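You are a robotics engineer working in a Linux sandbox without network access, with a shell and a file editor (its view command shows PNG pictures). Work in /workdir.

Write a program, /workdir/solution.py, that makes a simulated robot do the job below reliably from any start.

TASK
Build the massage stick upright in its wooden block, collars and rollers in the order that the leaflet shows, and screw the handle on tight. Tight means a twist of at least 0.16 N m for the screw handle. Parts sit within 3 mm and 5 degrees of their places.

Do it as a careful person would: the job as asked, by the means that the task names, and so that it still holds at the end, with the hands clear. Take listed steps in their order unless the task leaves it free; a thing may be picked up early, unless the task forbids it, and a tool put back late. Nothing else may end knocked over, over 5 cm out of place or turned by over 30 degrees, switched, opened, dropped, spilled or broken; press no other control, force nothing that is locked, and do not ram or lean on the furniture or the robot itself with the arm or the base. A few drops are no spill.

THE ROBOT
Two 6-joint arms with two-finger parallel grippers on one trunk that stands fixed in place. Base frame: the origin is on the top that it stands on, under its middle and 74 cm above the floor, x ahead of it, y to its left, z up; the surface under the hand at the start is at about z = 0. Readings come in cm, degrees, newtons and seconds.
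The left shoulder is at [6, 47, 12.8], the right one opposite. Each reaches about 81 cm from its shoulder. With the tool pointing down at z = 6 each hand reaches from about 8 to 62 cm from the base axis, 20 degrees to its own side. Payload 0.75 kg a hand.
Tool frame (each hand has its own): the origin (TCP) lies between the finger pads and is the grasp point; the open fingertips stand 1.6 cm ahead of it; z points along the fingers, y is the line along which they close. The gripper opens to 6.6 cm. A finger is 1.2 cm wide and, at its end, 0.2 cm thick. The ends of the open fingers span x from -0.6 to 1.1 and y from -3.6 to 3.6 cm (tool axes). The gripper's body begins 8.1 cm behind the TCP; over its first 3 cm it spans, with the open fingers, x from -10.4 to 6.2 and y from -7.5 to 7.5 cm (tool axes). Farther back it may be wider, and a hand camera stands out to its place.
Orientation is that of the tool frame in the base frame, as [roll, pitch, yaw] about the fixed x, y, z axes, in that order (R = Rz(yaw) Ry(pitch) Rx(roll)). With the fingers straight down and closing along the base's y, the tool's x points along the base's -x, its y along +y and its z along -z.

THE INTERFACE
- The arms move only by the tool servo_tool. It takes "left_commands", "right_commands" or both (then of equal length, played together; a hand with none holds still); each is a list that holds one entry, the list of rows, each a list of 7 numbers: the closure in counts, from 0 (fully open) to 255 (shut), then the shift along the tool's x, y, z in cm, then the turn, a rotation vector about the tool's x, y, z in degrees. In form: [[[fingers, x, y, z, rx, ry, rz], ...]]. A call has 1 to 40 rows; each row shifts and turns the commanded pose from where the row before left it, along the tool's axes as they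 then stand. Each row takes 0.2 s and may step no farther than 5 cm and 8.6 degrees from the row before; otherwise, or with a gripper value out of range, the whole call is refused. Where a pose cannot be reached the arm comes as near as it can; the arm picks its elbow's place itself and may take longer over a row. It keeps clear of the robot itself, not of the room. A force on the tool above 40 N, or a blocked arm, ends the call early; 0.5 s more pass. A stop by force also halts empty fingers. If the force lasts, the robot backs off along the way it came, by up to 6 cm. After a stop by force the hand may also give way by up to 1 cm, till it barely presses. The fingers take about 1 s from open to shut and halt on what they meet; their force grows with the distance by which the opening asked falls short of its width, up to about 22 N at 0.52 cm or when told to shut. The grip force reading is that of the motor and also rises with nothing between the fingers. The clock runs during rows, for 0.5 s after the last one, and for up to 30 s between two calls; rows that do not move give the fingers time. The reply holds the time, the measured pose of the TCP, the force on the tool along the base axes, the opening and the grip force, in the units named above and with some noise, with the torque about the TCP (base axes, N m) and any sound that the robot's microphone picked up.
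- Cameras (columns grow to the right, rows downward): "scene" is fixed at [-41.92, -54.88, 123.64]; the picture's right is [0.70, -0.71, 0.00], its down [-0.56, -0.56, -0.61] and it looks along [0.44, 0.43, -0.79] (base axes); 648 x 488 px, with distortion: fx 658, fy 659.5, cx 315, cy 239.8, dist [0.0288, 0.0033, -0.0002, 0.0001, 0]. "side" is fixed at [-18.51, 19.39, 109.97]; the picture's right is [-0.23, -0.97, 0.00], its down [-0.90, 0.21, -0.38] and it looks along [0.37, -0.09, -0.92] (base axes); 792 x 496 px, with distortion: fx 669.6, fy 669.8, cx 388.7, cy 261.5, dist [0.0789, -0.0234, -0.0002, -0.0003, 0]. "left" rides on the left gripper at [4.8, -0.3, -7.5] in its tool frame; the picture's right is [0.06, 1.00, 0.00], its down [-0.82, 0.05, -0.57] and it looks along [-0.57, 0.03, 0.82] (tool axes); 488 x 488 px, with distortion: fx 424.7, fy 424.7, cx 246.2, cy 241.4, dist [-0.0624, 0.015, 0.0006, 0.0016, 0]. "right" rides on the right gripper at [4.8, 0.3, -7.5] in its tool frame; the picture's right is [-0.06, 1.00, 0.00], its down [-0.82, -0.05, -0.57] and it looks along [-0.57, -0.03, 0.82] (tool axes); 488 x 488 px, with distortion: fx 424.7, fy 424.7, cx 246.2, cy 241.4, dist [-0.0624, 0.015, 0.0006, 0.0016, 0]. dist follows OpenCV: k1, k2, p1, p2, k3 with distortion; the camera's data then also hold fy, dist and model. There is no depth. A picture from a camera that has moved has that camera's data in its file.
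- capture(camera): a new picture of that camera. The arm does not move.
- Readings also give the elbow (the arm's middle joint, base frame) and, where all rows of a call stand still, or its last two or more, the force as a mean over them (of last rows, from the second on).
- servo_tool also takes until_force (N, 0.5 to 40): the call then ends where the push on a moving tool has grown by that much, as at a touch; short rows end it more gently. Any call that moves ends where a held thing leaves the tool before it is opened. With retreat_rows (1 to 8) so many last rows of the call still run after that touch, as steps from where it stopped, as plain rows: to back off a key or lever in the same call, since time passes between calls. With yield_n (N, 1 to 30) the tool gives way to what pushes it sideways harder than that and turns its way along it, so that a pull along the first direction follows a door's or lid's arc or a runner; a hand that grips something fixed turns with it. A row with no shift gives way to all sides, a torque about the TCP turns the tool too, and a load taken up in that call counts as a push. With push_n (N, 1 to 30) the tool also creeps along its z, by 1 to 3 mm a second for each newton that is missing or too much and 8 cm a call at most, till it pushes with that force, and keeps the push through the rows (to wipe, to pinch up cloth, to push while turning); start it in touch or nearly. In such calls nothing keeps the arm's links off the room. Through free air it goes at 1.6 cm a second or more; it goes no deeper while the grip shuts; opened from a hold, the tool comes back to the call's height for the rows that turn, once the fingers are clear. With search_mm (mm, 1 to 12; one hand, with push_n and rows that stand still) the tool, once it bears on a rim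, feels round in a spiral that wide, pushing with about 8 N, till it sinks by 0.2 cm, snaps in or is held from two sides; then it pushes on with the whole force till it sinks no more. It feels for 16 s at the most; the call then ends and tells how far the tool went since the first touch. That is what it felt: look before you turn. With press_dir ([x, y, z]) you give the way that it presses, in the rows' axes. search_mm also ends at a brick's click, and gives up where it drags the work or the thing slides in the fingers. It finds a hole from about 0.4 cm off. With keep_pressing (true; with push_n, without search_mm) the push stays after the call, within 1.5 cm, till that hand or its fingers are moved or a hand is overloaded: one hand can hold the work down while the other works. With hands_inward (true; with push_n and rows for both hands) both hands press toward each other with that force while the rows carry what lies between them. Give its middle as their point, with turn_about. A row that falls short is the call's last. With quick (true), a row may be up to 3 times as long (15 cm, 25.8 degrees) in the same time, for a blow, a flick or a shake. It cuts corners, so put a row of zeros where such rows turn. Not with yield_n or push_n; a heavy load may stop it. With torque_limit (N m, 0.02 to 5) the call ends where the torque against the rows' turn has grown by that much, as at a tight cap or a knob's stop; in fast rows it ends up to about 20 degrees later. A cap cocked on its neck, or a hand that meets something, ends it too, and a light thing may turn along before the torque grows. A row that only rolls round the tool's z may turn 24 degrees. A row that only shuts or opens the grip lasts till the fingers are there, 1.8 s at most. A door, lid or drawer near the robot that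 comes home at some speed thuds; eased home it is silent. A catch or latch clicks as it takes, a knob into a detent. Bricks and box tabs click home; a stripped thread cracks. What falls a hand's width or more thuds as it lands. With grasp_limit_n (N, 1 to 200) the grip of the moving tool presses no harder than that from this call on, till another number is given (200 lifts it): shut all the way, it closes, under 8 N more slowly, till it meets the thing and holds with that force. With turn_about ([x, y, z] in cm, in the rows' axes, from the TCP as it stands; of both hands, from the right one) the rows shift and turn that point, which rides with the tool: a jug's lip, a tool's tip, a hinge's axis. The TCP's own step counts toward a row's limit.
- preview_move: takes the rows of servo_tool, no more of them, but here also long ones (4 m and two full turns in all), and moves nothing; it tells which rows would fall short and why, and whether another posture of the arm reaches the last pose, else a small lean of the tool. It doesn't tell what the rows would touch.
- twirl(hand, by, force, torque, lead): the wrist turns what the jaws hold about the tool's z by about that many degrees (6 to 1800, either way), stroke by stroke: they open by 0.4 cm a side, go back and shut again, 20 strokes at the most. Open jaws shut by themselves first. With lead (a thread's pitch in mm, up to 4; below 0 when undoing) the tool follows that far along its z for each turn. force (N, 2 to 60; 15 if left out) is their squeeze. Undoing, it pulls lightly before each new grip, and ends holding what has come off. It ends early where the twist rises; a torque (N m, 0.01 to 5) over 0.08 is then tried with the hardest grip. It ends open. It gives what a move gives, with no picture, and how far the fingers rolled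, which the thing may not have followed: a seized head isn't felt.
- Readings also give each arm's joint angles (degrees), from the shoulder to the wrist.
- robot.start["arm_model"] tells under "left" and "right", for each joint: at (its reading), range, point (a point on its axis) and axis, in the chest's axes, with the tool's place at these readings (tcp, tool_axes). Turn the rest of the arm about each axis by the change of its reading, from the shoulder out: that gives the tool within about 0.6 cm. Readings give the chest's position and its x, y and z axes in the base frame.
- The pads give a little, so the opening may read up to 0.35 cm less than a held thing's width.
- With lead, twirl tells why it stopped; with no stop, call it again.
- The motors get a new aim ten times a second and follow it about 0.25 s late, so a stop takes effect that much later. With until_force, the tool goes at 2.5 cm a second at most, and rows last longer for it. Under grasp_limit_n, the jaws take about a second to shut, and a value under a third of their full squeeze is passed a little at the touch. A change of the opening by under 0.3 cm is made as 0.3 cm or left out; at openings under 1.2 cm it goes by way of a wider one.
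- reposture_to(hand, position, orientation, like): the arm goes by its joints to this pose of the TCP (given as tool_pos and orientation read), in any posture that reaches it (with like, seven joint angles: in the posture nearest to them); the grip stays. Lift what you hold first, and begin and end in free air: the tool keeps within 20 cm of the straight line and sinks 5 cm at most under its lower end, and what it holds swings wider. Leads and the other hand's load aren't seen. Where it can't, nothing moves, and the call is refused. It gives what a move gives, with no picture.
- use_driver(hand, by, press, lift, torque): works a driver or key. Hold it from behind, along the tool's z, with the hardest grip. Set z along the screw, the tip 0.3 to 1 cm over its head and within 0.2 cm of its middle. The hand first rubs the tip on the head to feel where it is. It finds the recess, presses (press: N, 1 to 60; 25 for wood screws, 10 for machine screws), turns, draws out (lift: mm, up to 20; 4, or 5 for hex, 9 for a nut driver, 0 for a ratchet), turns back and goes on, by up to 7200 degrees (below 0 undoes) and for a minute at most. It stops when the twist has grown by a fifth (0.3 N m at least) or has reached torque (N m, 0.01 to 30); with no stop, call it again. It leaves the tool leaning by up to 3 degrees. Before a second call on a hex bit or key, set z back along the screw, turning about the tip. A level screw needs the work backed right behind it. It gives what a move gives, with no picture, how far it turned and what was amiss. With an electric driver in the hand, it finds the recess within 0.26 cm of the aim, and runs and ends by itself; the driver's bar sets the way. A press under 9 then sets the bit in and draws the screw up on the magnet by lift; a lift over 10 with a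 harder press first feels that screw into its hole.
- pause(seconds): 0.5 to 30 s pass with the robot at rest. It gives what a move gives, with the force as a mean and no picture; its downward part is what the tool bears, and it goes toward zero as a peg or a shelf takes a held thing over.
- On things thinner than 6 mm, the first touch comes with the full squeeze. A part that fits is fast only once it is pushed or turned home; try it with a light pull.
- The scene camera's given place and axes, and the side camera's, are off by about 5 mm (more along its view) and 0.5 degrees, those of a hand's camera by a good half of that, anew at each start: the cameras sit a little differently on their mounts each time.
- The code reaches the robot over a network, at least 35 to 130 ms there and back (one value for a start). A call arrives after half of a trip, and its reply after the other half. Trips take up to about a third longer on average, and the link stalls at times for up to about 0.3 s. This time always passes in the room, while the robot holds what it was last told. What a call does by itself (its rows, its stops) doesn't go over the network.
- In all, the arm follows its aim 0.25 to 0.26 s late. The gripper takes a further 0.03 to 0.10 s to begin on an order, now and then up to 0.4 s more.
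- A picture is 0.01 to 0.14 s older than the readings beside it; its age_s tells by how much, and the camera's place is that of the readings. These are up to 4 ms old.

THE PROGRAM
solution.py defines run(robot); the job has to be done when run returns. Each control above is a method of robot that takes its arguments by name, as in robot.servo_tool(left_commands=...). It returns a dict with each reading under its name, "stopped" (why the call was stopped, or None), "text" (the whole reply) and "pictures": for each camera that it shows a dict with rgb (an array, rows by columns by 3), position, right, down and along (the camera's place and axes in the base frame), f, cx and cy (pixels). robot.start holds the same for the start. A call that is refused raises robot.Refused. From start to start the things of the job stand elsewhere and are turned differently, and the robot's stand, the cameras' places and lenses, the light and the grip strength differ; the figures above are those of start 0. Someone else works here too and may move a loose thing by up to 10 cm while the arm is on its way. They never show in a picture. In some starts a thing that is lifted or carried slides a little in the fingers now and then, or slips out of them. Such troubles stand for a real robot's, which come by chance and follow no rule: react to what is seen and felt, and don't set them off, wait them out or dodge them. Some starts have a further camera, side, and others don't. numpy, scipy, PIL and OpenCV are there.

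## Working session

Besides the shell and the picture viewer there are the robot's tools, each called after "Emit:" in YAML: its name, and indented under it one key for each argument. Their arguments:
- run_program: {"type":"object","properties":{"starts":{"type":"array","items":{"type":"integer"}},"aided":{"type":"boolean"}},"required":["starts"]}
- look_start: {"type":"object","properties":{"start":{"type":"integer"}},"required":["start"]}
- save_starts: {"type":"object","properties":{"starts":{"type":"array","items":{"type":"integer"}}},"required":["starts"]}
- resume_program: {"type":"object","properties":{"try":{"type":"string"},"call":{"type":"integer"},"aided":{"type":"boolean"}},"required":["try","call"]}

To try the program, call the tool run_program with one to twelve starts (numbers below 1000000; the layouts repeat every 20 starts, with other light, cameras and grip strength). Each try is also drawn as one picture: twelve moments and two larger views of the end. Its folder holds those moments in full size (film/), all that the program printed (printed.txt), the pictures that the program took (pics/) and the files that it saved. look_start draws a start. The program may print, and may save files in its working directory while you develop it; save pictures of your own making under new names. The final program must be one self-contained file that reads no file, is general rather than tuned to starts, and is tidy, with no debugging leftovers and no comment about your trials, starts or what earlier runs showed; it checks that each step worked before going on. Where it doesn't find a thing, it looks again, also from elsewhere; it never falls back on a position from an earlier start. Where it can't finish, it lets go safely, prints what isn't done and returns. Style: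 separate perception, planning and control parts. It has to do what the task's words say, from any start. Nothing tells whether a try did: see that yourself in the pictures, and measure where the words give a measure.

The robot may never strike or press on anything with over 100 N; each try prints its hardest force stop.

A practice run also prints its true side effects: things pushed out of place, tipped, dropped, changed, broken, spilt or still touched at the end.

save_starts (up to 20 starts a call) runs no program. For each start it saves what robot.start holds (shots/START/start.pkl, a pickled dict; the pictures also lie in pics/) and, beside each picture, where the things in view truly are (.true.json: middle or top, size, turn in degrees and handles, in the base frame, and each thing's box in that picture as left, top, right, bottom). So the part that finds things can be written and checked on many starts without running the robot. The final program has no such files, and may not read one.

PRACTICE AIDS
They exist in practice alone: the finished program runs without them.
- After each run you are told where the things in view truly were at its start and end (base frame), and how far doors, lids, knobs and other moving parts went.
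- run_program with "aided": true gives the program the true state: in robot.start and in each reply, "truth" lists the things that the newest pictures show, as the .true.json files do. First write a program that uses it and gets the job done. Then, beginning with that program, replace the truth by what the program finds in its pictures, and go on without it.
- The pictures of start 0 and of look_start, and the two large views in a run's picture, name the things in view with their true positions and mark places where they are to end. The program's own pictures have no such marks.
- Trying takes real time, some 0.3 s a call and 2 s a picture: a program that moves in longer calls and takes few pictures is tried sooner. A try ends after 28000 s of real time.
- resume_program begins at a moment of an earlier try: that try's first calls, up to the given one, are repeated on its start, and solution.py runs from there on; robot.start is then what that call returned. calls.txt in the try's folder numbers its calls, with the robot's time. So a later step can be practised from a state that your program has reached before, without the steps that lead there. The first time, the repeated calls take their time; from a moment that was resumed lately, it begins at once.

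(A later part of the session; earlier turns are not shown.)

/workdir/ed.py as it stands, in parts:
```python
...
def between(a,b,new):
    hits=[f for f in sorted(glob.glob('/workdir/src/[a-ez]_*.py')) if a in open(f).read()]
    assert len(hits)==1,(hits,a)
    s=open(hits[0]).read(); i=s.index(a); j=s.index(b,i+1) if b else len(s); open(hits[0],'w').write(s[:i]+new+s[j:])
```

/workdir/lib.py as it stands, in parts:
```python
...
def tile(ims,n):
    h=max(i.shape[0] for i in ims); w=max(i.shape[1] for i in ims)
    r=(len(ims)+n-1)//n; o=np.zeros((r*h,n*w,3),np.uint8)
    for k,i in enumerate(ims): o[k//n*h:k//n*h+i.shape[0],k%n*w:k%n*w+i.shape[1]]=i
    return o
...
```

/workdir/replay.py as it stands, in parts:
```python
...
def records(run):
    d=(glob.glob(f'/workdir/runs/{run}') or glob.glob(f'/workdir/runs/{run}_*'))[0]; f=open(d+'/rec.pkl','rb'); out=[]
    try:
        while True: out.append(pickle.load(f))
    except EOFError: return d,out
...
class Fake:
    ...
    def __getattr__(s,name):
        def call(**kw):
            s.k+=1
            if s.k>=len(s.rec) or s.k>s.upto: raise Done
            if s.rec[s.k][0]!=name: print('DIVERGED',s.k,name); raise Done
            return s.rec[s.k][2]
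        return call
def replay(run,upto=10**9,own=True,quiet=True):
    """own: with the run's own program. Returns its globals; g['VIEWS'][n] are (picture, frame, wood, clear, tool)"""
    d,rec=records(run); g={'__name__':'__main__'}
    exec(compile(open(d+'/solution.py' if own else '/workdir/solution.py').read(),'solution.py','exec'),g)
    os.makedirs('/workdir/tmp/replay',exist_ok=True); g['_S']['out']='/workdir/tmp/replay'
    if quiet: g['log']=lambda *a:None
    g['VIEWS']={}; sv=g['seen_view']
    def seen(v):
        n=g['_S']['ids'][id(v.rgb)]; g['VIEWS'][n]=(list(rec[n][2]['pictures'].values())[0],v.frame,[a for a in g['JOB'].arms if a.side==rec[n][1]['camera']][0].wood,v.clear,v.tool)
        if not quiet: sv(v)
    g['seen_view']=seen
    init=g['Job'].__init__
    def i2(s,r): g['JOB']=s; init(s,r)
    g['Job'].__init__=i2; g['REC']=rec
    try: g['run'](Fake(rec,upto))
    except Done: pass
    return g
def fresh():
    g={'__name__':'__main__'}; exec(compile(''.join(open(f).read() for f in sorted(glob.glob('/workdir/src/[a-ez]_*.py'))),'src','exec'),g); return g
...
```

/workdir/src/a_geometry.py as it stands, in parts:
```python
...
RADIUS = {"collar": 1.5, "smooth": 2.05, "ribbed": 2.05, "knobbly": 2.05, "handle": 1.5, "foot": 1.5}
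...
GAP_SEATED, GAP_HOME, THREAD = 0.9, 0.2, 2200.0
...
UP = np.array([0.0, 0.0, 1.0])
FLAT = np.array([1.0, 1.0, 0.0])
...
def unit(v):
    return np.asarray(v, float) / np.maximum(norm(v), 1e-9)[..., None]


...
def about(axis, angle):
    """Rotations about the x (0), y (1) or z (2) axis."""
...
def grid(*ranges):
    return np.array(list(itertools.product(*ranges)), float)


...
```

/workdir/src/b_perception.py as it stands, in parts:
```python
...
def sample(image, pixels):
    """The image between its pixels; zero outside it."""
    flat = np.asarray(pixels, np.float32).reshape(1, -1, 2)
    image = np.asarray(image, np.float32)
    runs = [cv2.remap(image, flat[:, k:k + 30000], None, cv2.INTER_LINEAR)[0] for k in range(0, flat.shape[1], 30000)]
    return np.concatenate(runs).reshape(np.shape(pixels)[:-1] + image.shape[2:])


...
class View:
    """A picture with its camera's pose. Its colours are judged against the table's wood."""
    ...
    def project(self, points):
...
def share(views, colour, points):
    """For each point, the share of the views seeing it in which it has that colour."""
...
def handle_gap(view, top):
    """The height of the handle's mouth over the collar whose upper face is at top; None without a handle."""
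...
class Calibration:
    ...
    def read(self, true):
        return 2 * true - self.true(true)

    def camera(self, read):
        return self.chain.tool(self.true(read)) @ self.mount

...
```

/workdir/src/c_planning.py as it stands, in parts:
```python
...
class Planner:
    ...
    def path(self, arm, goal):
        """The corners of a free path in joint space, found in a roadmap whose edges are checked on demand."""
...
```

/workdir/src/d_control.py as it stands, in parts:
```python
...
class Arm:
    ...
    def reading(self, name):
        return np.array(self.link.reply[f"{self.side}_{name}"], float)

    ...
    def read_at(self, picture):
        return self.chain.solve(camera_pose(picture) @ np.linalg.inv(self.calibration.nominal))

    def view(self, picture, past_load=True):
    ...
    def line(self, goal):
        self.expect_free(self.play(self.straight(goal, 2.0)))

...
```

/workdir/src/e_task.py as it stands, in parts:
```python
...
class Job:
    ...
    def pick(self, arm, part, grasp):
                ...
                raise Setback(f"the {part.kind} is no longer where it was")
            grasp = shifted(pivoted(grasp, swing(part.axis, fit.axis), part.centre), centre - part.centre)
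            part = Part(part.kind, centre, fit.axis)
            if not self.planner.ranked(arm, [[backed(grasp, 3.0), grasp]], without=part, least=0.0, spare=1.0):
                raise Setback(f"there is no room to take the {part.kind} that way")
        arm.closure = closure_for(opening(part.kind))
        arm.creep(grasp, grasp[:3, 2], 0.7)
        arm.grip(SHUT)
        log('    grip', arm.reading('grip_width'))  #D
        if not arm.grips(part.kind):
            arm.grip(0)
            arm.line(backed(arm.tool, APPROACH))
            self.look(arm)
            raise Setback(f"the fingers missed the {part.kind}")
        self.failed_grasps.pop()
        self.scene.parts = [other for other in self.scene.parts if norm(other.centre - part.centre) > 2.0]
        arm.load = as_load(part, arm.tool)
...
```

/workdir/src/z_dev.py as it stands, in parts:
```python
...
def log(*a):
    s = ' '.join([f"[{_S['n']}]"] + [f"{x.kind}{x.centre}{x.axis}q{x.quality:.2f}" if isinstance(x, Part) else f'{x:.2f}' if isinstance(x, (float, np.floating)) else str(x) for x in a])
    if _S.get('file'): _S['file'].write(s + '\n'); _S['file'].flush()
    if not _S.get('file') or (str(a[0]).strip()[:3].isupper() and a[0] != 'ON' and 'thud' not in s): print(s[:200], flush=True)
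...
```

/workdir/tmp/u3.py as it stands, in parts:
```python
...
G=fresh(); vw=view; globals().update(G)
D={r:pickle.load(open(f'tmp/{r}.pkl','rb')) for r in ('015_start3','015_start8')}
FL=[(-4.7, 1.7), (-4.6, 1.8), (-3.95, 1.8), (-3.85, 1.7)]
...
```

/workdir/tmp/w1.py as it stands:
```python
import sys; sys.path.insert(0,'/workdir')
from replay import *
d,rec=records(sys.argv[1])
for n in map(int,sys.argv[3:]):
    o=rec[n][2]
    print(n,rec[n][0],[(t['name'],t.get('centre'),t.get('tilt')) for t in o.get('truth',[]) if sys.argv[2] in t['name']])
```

View /workdir/tmp/a.png

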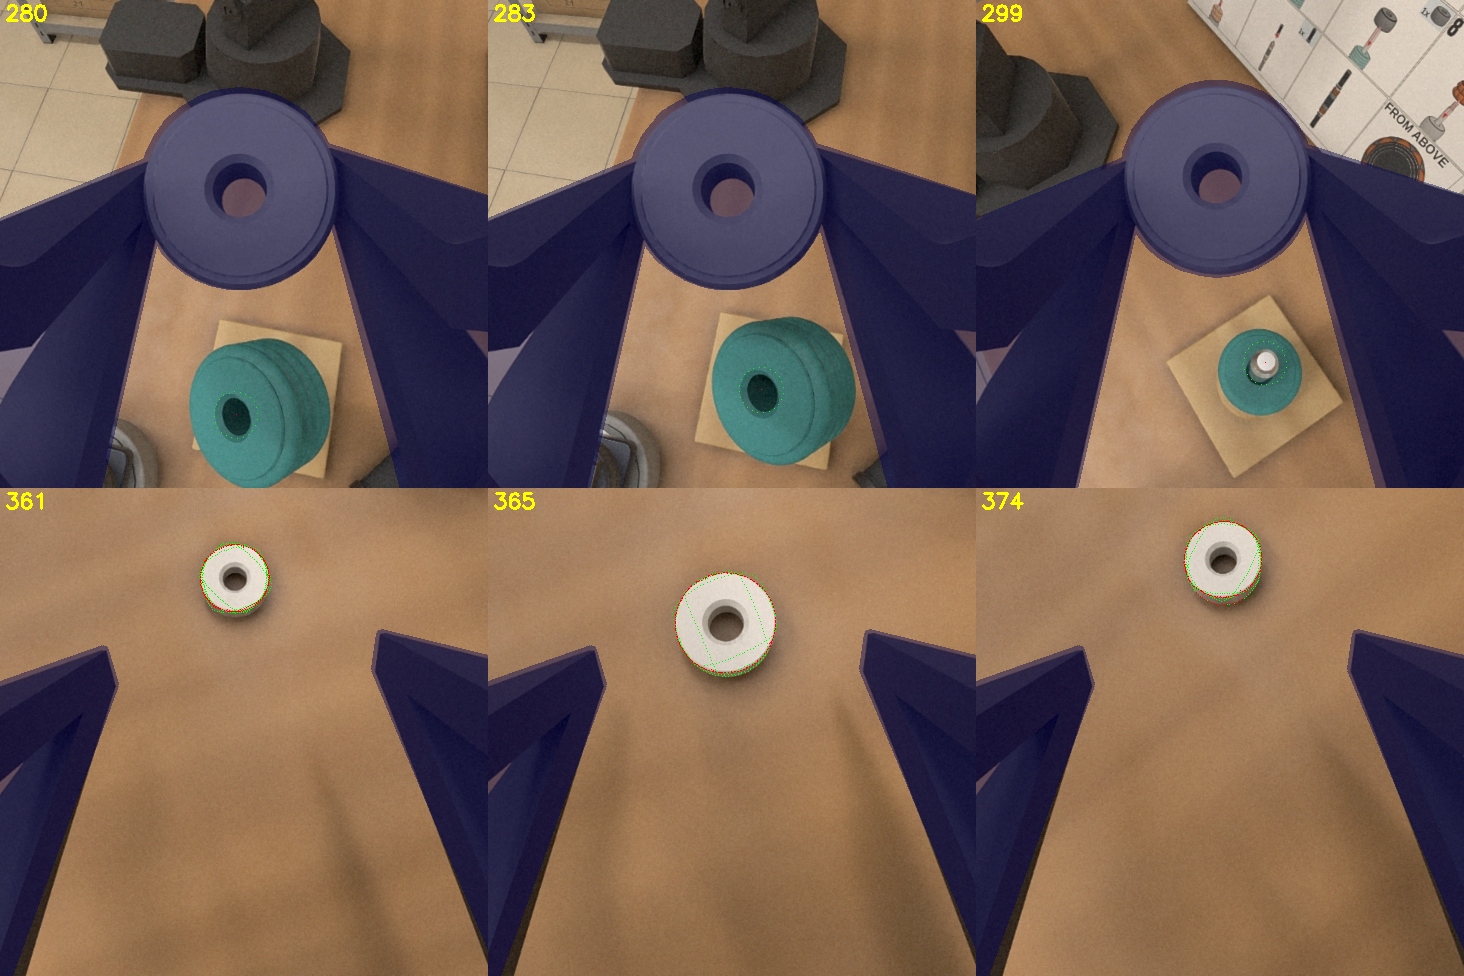

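```bash
cd /workdir && awk -F'[][]' '$2>=196 && $2<=270' runs/017_start36/log.txt | cut -c1-170 | grep -v 'travel.*36.\] \|^\[[0-9]*\]     \[' ; python3 tmp/w1.py 017_start36 ribbed 205 210 214 216 217 218 219 220 221 222 223 224
```

```text
[196]       creep [-0.05 -0.07  0.02] 1.68 lag 0.03 [ 0.1 -0.6  2.3]
[197]       creep [ 0.01 -0.   -0.  ] 0.93 lag 0 [ 0.7 -0.2  1.8]
[198]       creep [ 0.03  0.01 -0.02] 0.19 lag 0 [ 1.4 -0.5  1.5]
[199]       creep [-0.06  0.04  0.03] 0.02 lag 0.06 [0.5 0.  1.4]
[200]     grip 3.98
[202]     travel left [ 9.68  8.5  33.62] [-60.  10.  76. -55.  92. -93.] miss [-0.03 -0.16  0.3 ]
[203]     load ribbed[ 0.04 -0.02  0.91][ 0.44 -0.   -0.9 ]q0.66 was [0.35 0.   0.59] err[-0.47  0.06 -0.24] tilt 19
[203]     stud [13.06 10.05 28.  ] [0.1 0.  0. ] 0.75
[204]       settle [-0.04  0.1  -0.21] [-0.41 -0.08  0.25  0.88  0.01  0.06]
[205]       creep [-0.21  0.09  0.  ] 1.54 lag 0.23 [ 1.1 -1.5  1.8]
[206]       creep [-0.12  0.05  0.  ] 1.04 lag 0.23 [ 0.6 -2.2  1.8]
[207]       creep [-0.11  0.24  0.  ] 0.17 lag 0 [ 1.1 -3.3  1.7]
[208]       creep [0.02 0.18 0.  ] -0.16 lag 0 [ 1.8 -4.5  1.8]
[209]     load ribbed[ 0.01 -0.01  0.92][ 0.44 -0.   -0.9 ]q0.73 was [ 0.04 -0.02  0.91] err[-0.32  0.1  -0.18] tilt 48
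[210]       creep [0.08 0.01 0.  ] 0.37 lag 0.05 [ 2.3 -4.   1.9]
[211]       creep [-0.06  0.07  0.  ] 0.07 lag 0.05 [ 2.6 -3.5  2.5]
[212]       creep [ 0.01 -0.03 -0.  ] 4.17 lag 0 [ 2.2 -3.4  2.3]
[213]       creep [ 0.08 -0.   -0.  ] 3.83 lag 0.16 [ 1.1 -2.2  1.9]
[214]       creep [ 0.04  0.03 -0.  ] 3.14 lag 0 [ 1.9 -4.2  1.9]
[215]       creep [ 0.05  0.08 -0.  ] 2.85 lag 0.22 [ 2.1 -3.2  4.1]
[216]       creep [ 0.18 -0.09 -0.  ] 2.85 lag 0.71 [ 1.1 -2.7  7.6]
[217]       creep [ 0.17 -0.1  -0.  ] 2.84 lag 1.20 [ 0.7 -1.9 11. ]
[218]       creep [ 0.19 -0.13 -0.  ] 2.83 lag 1.69 [-0.6  1.2 12.4]
[220] calib 64 size [ 0.76 -0.37  0.92  0.54] xy med/90 [0.03 0.05] range% 0.60
[221]     travel left [ 3.62 20.93 31.15] [-104.  -12.   87.   12.   96.  -49.] miss [ 0.03 -0.   -0.03]
[222]     on stack 0.38 [-0.03 -0.03 -0.59] 0.25
[223]     travel left [ 0.46 17.06 31.15] [-110.   -0.   76.   15.  101.  -74.] miss [-0.03 -0.32  0.03]
[224]     on stack 0.34 [-0.03 -0.06 -0.59] 0.16
[225]     travel left [ 7.91 23.48 31.15] [-89. -19.  92.   5.  93. -16.] miss [ 0.1   0.35 -0.18]
[226]     on stack 0.38 [-0.01 -0.01 -0.55] 0.25
[227]     travel right [ 24.28 -36.43  35.67] [ 30. -22.  85.  -0. 100.   0.] miss [-0.13 -0.25 -0.08]
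[247]     travel left [24.29 36.45 35.67] [-30. -22.  85.   0. 100.  -0.] miss [-0.35  0.   -0.07]
[266] leaflet [ 33.4   33.95 180.6 ] 0.81 0.92
[266] foot 0.73 [14.2  9.4  7.4] [0.0, 0.0, 0.0, 0.0, 0.0, 0.0, 0.0, 0.0, 0.0, 0.0, 0.0, 0.0, 0.0, 0.54, 0.0, 0.53, 0.0, 0.0]
[266]   part handle[25.44  6.14  1.65][0.67 0.74 0.  ]q0.94
[266]   part knobbly[  5.73 -18.6    1.2 ][0. 0. 1.]q1.00
[266]   part collar[29.84 -3.96  0.5 ][0. 0. 1.]q1.00
[266]   part smooth[ 19.8  -32.68   1.2 ][0. 0. 1.]q1.00
[266]   foot foot[13.01 10.11  7.4 ][0. 0. 1.]q1.00 0.00
[266] ON ribbed
[266]   fetch right smooth[ 19.8  -32.68   1.2 ][0. 0. 1.]q1.00 6.99
[267]     travel right [ 24.3  -28.9    8.79] [43. 23. 99.  2. 94.  3.] miss [-0.12 -0.37 -0.35]
[268]     pick smooth[ 19.84 -32.6    1.3 ][0. 0. 1.]q0.93 [0.02 0.06 0.  ]
[269]       settle [-0.25 -0.2  -0.13] [ 0.04 -0.18  0.7   0.04 -0.37  0.21]
[270]     pick smooth[ 19.8  -32.63   1.23][0. 0. 1.]q0.82 [-0.02 -0.01  0.  ]
205 servo_tool [('ribbed roller', [13.7, 9.9, 32.3], 48), ('ribbed roller', [13.5, 10.0, 17.2], 0)]
210 servo_tool [('ribbed roller', [13.4, 10.0, 30.4], 47), ('ribbed roller', [13.5, 10.0, 17.2], 0)]
214 servo_tool [('ribbed roller', [13.4, 9.9, 28.6], 48), ('ribbed roller', [13.8, 10.2, 17.2], 1)]
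216 servo_tool [('ribbed roller', [13.3, 10.1, 28.3], 47), ('ribbed roller', [13.8, 10.3, 17.2], 1)]
217 servo_tool [('ribbed roller', [13.3, 10.1, 28.3], 47), ('ribbed roller', [13.8, 10.3, 17.2], 1)]
218 servo_tool [('ribbed roller', [13.2, 10.1, 28.3], 47), ('ribbed roller', [13.7, 10.3, 17.2], 1)]
219 servo_tool [('ribbed roller', [13.0, 9.7, 28.2], 38), ('ribbed roller', [13.5, 10.0, 17.2], 0)]
220 servo_tool [('ribbed roller', [13.0, 9.7, 28.2], 38), ('ribbed roller', [13.5, 10.0, 17.2], 0)]
221 servo_tool [('ribbed roller', [13.0, 9.7, 28.2], 38), ('ribbed roller', [13.5, 10.0, 17.2], 0)]
222 capture [('ribbed roller', [13.0, 9.7, 28.2], 38), ('ribbed roller', [13.5, 10.0, 17.2], 0)]
223 servo_tool [('ribbed roller', [13.0, 9.7, 28.2], 38), ('ribbed roller', [13.5, 10.0, 17.2], 0)]
224 capture [('ribbed roller', [13.0, 9.7, 28.2], 38), ('ribbed roller', [13.5, 10.0, 17.2], 0)]
```

```bash
cd /workdir && grep -h 'GAP\|SEATED' runs/017_start{22,30,36}/log.txt runs/015_start{3,8}/log.txt | cut -c1-150; ls runs/015_start3 | head -5
```

```text
[409]    SEATED? [13.14  4.94 27.38] [([13.4, 5.0, 32.2], -42.0, 0)] [([13.4, 4.9, 14.6], -90.0, 0)]
[411]    GAP 2.02 [([13.4, 5.0, 32.2], -42.0, 0)] [([13.4, 4.9, 14.6], -90.0, 0)]
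[436]    SEATED? [13.09  4.72 27.39] [([13.3, 4.7, 32.2], -33.0, 1)] [([13.4, 4.8, 14.6], -90.0, 0)]
[438]    GAP 1.02 [([13.3, 4.7, 32.2], -33.0, 1)] [([13.4, 4.8, 14.6], -90.0, 0)]
[667] GAP 0.17 [([13.5, 4.9, 31.5], -65.0, 0)] [([13.5, 4.9, 14.6], -122.0, 0)]
[358]    SEATED? [13.4  -0.06 27.48] [([13.5, 0.0, 32.2], -118.0, 0)] [([13.5, 0.0, 14.6], -90.0, 0)]
[360]    GAP 1.15 [([13.5, -0.1, 32.2], -118.0, 0)] [([13.4, 0.0, 14.6], -90.0, 0)]
[384]    SEATED? [13.44 -0.11 27.43] [([13.4, -0.2, 32.2], -38.0, 0)] [([13.4, -0.1, 14.6], -91.0, 0)]
[386]    GAP 1.12 [([13.4, -0.2, 32.2], -38.0, 0)] [([13.4, -0.1, 14.6], -91.0, 0)]
[584] GAP 0.27 [([13.4, 0.2, 31.5], -69.0, 0)] [([13.4, 0.2, 14.6], -122.0, 0)]
[442]    SEATED? [12.98 10.01 27.43] [([13.6, 10.0, 32.2], 148.0, 0)] [([13.5, 10.0, 14.6], -91.0, 0)]
[444]    GAP 0.12 [([13.6, 10.0, 32.2], 148.0, 0)] [([13.5, 10.0, 14.6], -91.0, 0)]
[640] GAP 0.25 [([13.3, 9.4, 31.5], 146.0, 0)] [([13.3, 9.4, 14.6], -93.0, 0)]
[353]    SEATED? [12.91 -0.13 27.56] [([13.3, -0.3, 32.7], -46.0, 1)] [([13.5, 0.0, 14.6], -90.0, 0)]
[355]    GAP 1.20 [([13.3, -0.3, 32.7], -45.0, 1)] [([13.5, 0.0, 14.6], -90.0, 0)]
[376]    SEATED? [13.11 -0.04 27.2 ] [([13.5, -0.3, 32.2], -30.0, 0)] [([13.5, -0.2, 14.6], -90.0, 0)]
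[378]    GAP 1.05 [([13.5, -0.3, 32.2], -30.0, 0)] [([13.5, -0.2, 14.6], -90.0, 0)]
[560] GAP 0.12 [([13.4, 0.0, 31.5], -34.0, 0)] [([13.4, 0.0, 14.6], -99.0, 0)]
[417]    SEATED? [13.44 10.07 27.55] [([13.6, 10.0, 32.2], -52.0, 0)] [([13.5, 10.0, 14.6], -90.0, 0)]
[419]    GAP 1.02 [([13.6, 10.0, 32.2], -52.0, 0)] [([13.5, 10.0, 14.6], -90.0, 0)]
[699] GAP 0.15 [([13.5, 10.0, 31.5], -59.0, 0)] [([13.5, 10.0, 14.6], -97.0, 0)]
calls.txt
film
film.png
log.txt
pics
```

```bash
cd /workdir && cat > tmp/w2.py <<'E'
import sys; sys.path.insert(0,'/workdir')
from replay import *
from lib import *
ims=[]
for run,ns in (('017_start22',(411,438,667)),('017_start30',(360,386,584)),('017_start36',(444,640)),('015_start3',(355,378,560)),('015_start8',(419,))):
    d,rec=records(run)
    for n in ns:
        im=list(rec[n][2]['pictures'].values())[0]['rgb'][:,:,::-1]
        c=cv2.resize(im[150:370,164:324],None,fx=1.5,fy=1.5,interpolation=cv2.INTER_CUBIC); c=(255*(c/255.)**.8).astype(np.uint8); cv2.putText(c,run[9:]+':'+str(n),(5,20),0,.6,(0,255,255),2); ims.append(c)
cv2.imwrite('tmp/a.png',tile(ims,6))
E
python3 tmp/w2.py
```

```text
(no output)
```

View /workdir/tmp/a.png

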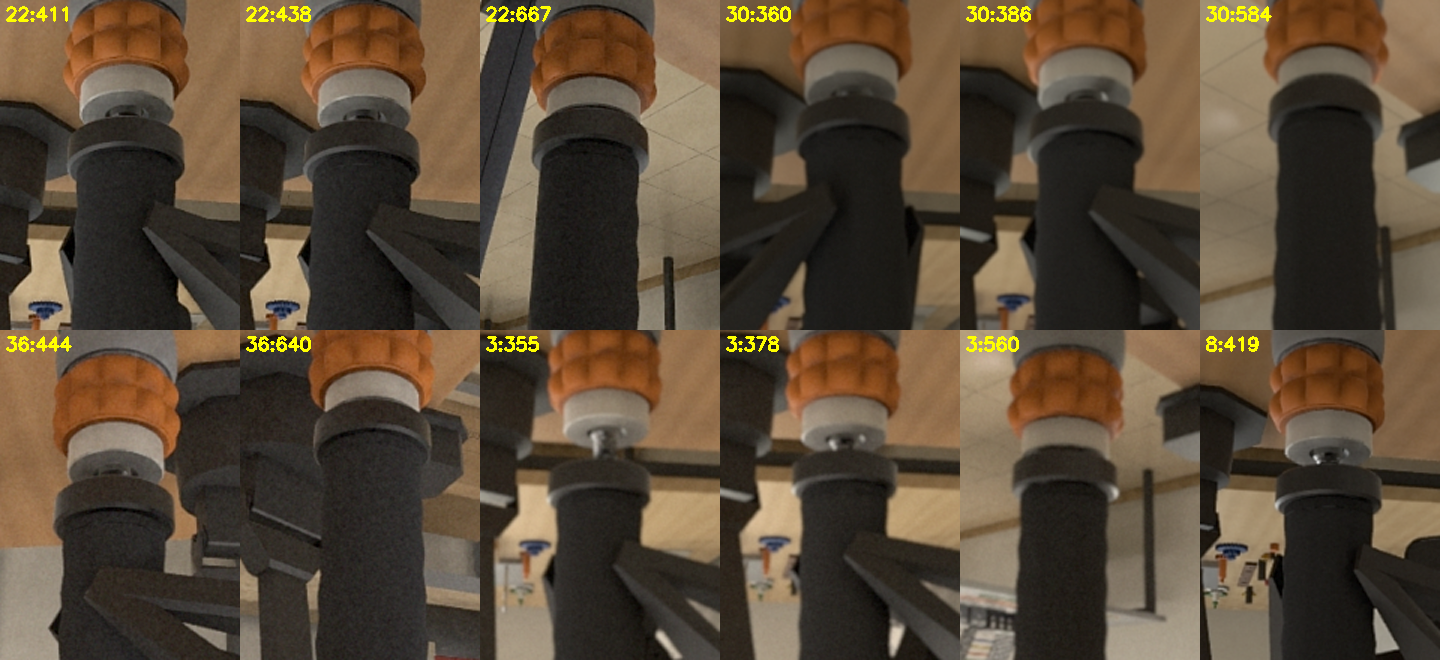

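```bash
cd /workdir && cat tmp/u1.py; cat > tmp/w3.py <<'E'
# pickle all views of a run, with truth, log lines and the scene top
import sys,pickle,re; sys.path.insert(0,'/workdir')
from replay import *
run=sys.argv[1]
d,rec=records(run)
g={}
import replay as R
orig=R.Fake.__getattr__
states={}
def ga(s,name):
    f=orig(s,name)
    def call(**kw):
        o=f(**kw)
        j=G.get('JOB')
        if name=='capture' and j is not None and hasattr(j,'scene'):
            import copy
            arm=[a for a in j.arms if a.side==kw['camera']][0]
            L=arm.load
            states[s.k]=dict(stud=j.scene.stud,foot=None if j.scene.foot is None else j.scene.foot.centre,stack=list(j.scene.stack),load=None if not L else (L.kind,L.centre.copy(),L.axis.copy()),width=float(arm.reading('grip_width')),closure=arm.closure,truth=o.get('truth'))
        return o
    return call
R.Fake.__getattr__=ga
G={}
_exec=exec
def ex(code,g):
    global G; G=g; _exec(code,g)
R.exec=ex
g=R.replay(run)
pickle.dump((g['VIEWS'],states),open(f'tmp/{run}.v2.pkl','wb'))
print(run,len(g['VIEWS']))
E
(python3 tmp/w3.py 017_start22; python3 tmp/w3.py 017_start30;  python3 tmp/w3.py 015_start3) & (python3 tmp/w3.py 017_start36; python3 tmp/w3.py 015_start8; python3 tmp/w3.py 017_start29); wait
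```

```text
import sys; sys.path.insert(0,'.')
from replay import *
import pickle
for r in ('015_start3','015_start8'):
    g=replay(r); V={n:v for n,v in g['VIEWS'].items()}
    T={n:g['REC'][n][2].get('truth') for n in V}
    pickle.dump((V,T),open(f'tmp/{r}.pkl','wb')); print(r,len(V),max(V))
DIVERGED 337 capture
017_start36 76
The stick is built and its handle is tight.
017_start22 110
The stick is built and its handle is tight.
017_start30 98
The stick is built and its handle is tight.
015_start8 135
The stick is built and its handle is tight.
015_start3 97
Not done: the right arm was stopped: stopped in row 2 (right hand): the force on the tool passed its limit at 46 N (the readings are from after the stop); the commanded pose is now the measured one. On the rod: collar, knobbly, smooth, ribbed, ribbed, smooth, knobbly. The handle is not tight.
017_start29 140
```

```bash
cd /workdir && python3 - <<'E'
s=open('replay.py').read()
s=s.replace("""            if s.rec[s.k][0]!=name: print('DIVERGED',s.k,name); raise Done
""","""            if s.rec[s.k][0]!=name:
                print('DIVERGED',s.k,name)
                if name=='capture':
                    while s.rec[s.k][0]!=name: s.k+=1
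                else: s.k-=1
""")
open('replay.py','w').write(s)
E
python3 tmp/w3.py 017_start36
cat > tmp/w4.py <<'E'
import sys,pickle; sys.path.insert(0,'/workdir')
from replay import *
from lib import *
G=fresh(); globals().update({k:G[k] for k in ('View','about','unit','FLAT','UP','sample','norm')})
def load(run):
    return pickle.load(open(f'tmp/{run}.v2.pkl','rb'))
def mk(V,n):
    p,f,w,c,t=V[n]; v=View(p,f,w); v.clear=c; v.tool=t; return v
GAPS=(('017_start22',(411,438,667)),('017_start30',(360,386,584)),('017_start36',(444,640)),('015_start3',(355,378,560)),('015_start8',(419,699)))
if __name__=='__main__':
  ims=[]
  for run,ns in GAPS:
    V,S=load(run)
    for n in ns[:3 if run!='015_start8' else 1]:
        v=mk(V,n); s=S[n]; top=s['stud']+(26.6-28)*unit(s['stud']-s['foot'])
        h=np.arange(-2.2,3.4,.025); fr=about(2,np.array([-32,-27,-22,-17,17,22,27,32]))@unit((v.position-top)*FLAT)
        p=sample(np.log(v.tint),v.project(top+1.5*fr[:,None]+h[:,None]*UP)).mean(0)
        im=np.full((250,360,3),255,np.uint8)
        for x in range(-2,4): cv2.line(im,(int((x+2.2)*64),0),(int((x+2.2)*64),250),(200,200,200))
        for y in range(-2,2): cv2.line(im,(0,int(90-y*70)),(360,int(90-y*70)),(200,200,200))
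        for k,c in enumerate(((0,0,255),(0,160,0),(255,0,0))): cv2.polylines(im,[np.int32(np.c_[(h+2.2)*64,90-p[:,k]*70])],False,c)
        cv2.putText(im,run[9:]+':'+str(n),(250,20),0,.6,(0,0,0),1); ims.append(im)
  cv2.imwrite('tmp/a.png',tile(ims,4))
E
python3 tmp/w4.py
```

```text
DIVERGED 337 captureTraceback (most recent call last):
  File "/workdir/tmp/w3.py", line 28, in <module>
    g=R.replay(run)
  File "/workdir/replay.py", line 36, in replay
    try: g['run'](Fake(rec,upto))
         ~~~~~~~~^^^^^^^^^^^^^^^^
  File "solution.py", line 1670, in run
    try: _run(_Rec(robot))
         ~~~~^^^^^^^^^^^^^
  File "solution.py", line 1616, in run
    job.build()
    ~~~~~~~~~^^
  File "solution.py", line 1592, in build
    self.step()
    ~~~~~~~~~^^
  File "solution.py", line 1429, in thread
    self.take_next()
    ~~~~~~~~~~~~~~^^
  File "solution.py", line 1377, in take_next
    self.arm, self.line_ups = self.fetch(self.missing[0]), 0
                              ~~~~~~~~~~^^^^^^^^^^^^^^^^^
  File "solution.py", line 1356, in fetch
    self.pick(arm, part, grasp)
    ~~~~~~~~~^^^^^^^^^^^^^^^^^^
  File "solution.py", line 1319, in pick
    self.look(arm)
    ~~~~~~~~~^^^^^
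  File "solution.py", line 1208, in look
    view = arm.view(picture)
  File "solution.py", line 1065, in view
    seen_view(view)  #D
    ~~~~~~~~~^^^^^^
  File "/workdir/replay.py", line 30, in seen
    n=g['_S']['ids'][id(v.rgb)]; g['VIEWS'][n]=(list(rec[n][2]['pictures'].values())[0],v.frame,[a for a in g['JOB'].arms if a.side==rec[n][1]['camera']][0].wood,v.clear,v.tool)
                                                ~~~~~~~~~~~~~~~~~~~~~~~~~~~~~~~~~~~~^^^
IndexError: list index out of range
Traceback (most recent call last):
  File "/workdir/tmp/w4.py", line 15, in <module>
    v=mk(V,n); s=S[n]; top=s['stud']+(26.6-28)*unit(s['stud']-s['foot'])
  File "/workdir/tmp/w4.py", line 8, in mk
    p,f,w,c,t=V[n]; v=View(p,f,w); v.clear=c; v.tool=t; return v
              ~^^^
KeyError: 444
```

View /workdir/tmp/a.png

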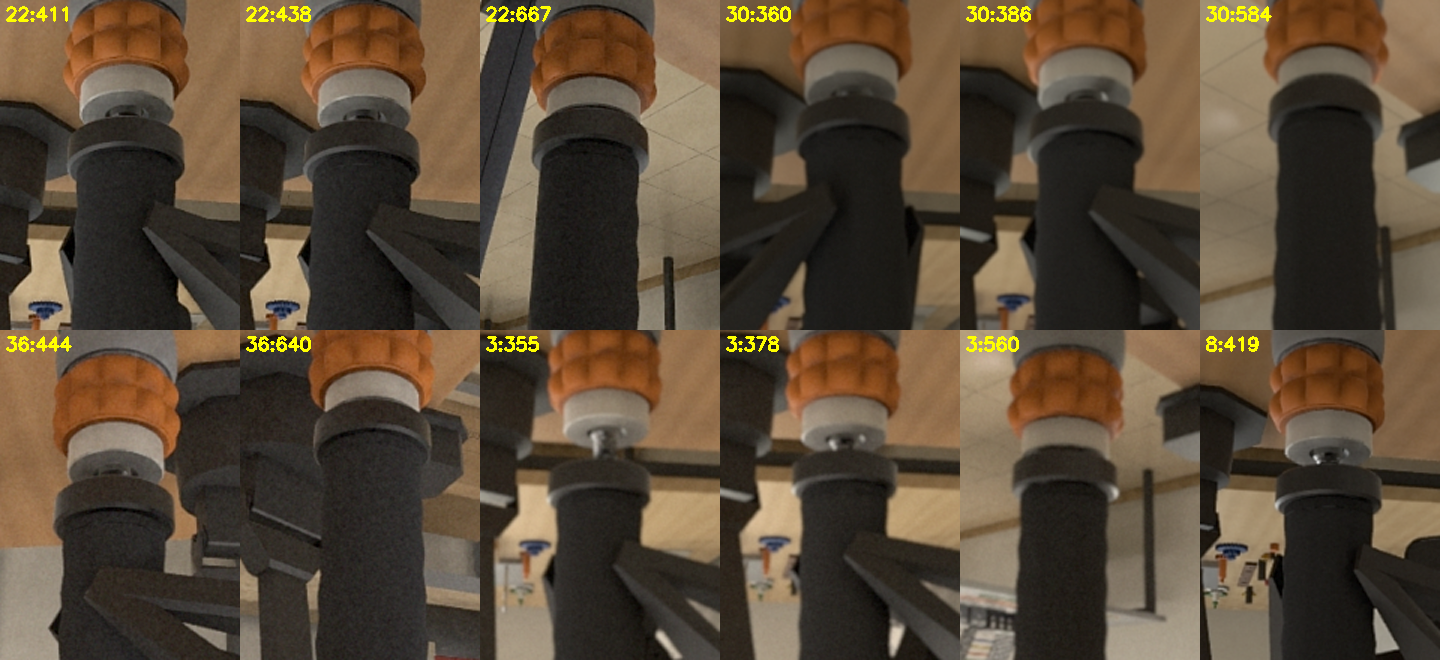

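```bash
cd /workdir && python3 - <<'E'
s=open('replay.py').read()
a=s.index("            if s.rec[s.k][0]!=name:\n"); b=s.index("            return s.rec[s.k][2]")
s=s[:a]+"            if s.rec[s.k][0]!=name: print('DIVERGED',s.k,name); raise Done\n"+s[b:]
open('replay.py','w').write(s)
s=open('tmp/w3.py').read()
s=s.replace("pickle.dump(","""last=max(g['VIEWS'])
for n in range(last+1,len(rec)):
    if rec[n][0]=='capture':
        arm=[a for a in g['JOB'].arms if a.side==rec[n][1]['camera']][0]; p=list(rec[n][2]['pictures'].values())[0]
        f=arm.calibration.camera(arm.read_at(p)); np=g['np']
        g['VIEWS'][n]=(p,f,arm.wood,np.ones((488,488),np.uint8),f@np.linalg.inv(arm.calibration.mount)); states[n]=dict(states[last],truth=rec[n][2].get('truth'),load=None)
pickle.dump(""")
open('tmp/w3.py','w').write(s)
E
python3 tmp/w3.py 017_start36 && python3 tmp/w4.py
```

```text
DIVERGED 337 capture
017_start36 123
```

View /workdir/tmp/a.png

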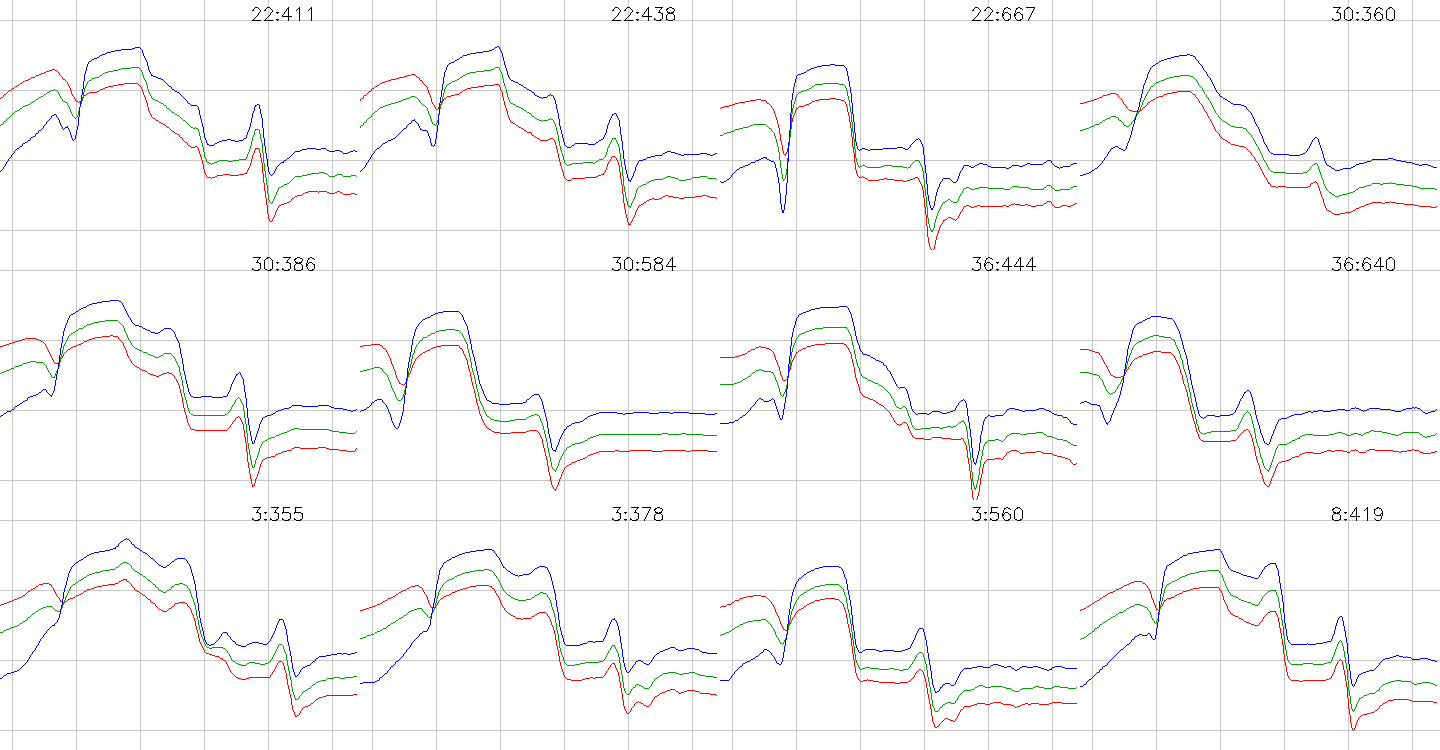

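```bash
cd /workdir && cat ed.py && cp -r src tmp/src_v2 && python3 - <<'E'
from ed import *
between('def handle_gap(view, top):','def lies_on_stack','''def handle_gap(view, top):
    """The height of the handle's mouth over the collar whose upper face is at top; None without a handle.

    It is measured from the collar's lower edge to the dark groove over the handle's flange.
    """
    if share([view], "dark", top + grid([0], [0], np.arange(3, 9))).mean() < 0.5:
        return None
    heights = np.arange(-2.2, 4.2, 0.025)
    fronts = top + about(2, np.arange(-15, 16, 3)) @ unit((view.position - top) * FLAT) * RADIUS["collar"]
    _, green, blue = sample(np.log(view.tint), view.project(fronts[:, None] + heights[:, None] * UP)).mean(0).T
    collar = heights[4 + np.argmax((blue[8:] - blue[:-8]) * (heights[4:-4] < -0.2))]
    gaps = heights[8:] - collar - 2.07
    return gaps[np.argmax(np.where(np.abs(gaps - GAP_SEATED) < 1.0, green[:-8] - 3 * green[8:], -np.inf))]


''')
E
cat > tmp/w5.py <<'E'
import sys; sys.path.insert(0,'/workdir/tmp')
from w4 import *
for run,ns in GAPS:
    V,S=load(run)
    for n in ns:
        v=mk(V,n); s=S[n]; top=s['stud']+(26.6-28)*unit(s['stud']-s['foot'])
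        t=[t['centre'][2] for t in s['truth'] if 'screw' in t['name']][0]
        print(run,n,round(t-31.3,2),[round(G['handle_gap'](v,top+d),2) for d in ([0,0,0],[.4,0,0],[-.4,0,0],[0,.4,0],[0,-.4,0],[0,0,.3],[0,0,-.3])])
E
python3 tmp/w5.py
```

```text
import glob
def rep(old,new,count=1):
    hits=[f for f in sorted(glob.glob('/workdir/src/[a-ez]_*.py')) if old in open(f).read()]
    n=sum(open(f).read().count(old) for f in hits)
    assert n==count or (count==0 and n), (n,old[:80])
    for f in hits:
        s=open(f).read(); open(f,'w').write(s.replace(old,new))
def between(a,b,new):
    hits=[f for f in sorted(glob.glob('/workdir/src/[a-ez]_*.py')) if a in open(f).read()]
    assert len(hits)==1,(hits,a)
    s=open(hits[0]).read(); i=s.index(a); j=s.index(b,i+1) if b else len(s); open(hits[0],'w').write(s[:i]+new+s[j:])
017_start22 411 0.9 [0.93, 0.9, 0.88, 0.83, 0.98, 0.93, 0.93]
017_start22 438 0.9 [0.85, 0.88, 0.85, 0.8, 0.95, 0.85, 0.85]
017_start22 667 0.2 [0.13, 0.1, 0.18, 0.1, 0.18, 0.13, 0.13]
017_start30 360 0.9 [0.95, 0.95, 0.93, 0.88, 1.03, 0.95, 0.95]
017_start30 386 0.9 [0.95, 0.93, 0.98, 0.85, 1.03, 0.95, 0.95]
017_start30 584 0.2 [0.23, 0.15, 0.25, 0.18, 0.25, 0.23, 0.23]
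017_start36 444 0.9 [0.85, 0.85, 0.8, 0.93, 0.78, 0.85, 0.85]
017_start36 640 0.2 [0.15, 0.13, 0.18, 0.18, 0.1, 0.15, 0.15]
015_start3 355 1.4 [1.53, 1.58, 1.53, 1.45, 1.63, 1.53, 1.53]
015_start3 378 0.9 [0.95, 0.93, 0.95, 0.88, 1.0, 0.95, 0.95]
015_start3 560 0.2 [0.2, 0.15, 0.25, 0.2, 0.23, 0.2, 0.2]
015_start8 419 0.9 [0.93, 0.9, 0.93, 0.88, 1.0, 0.93, 0.93]
015_start8 699 0.2 [0.15, 0.13, 0.18, 0.15, 0.2, 0.15, 0.15]
```

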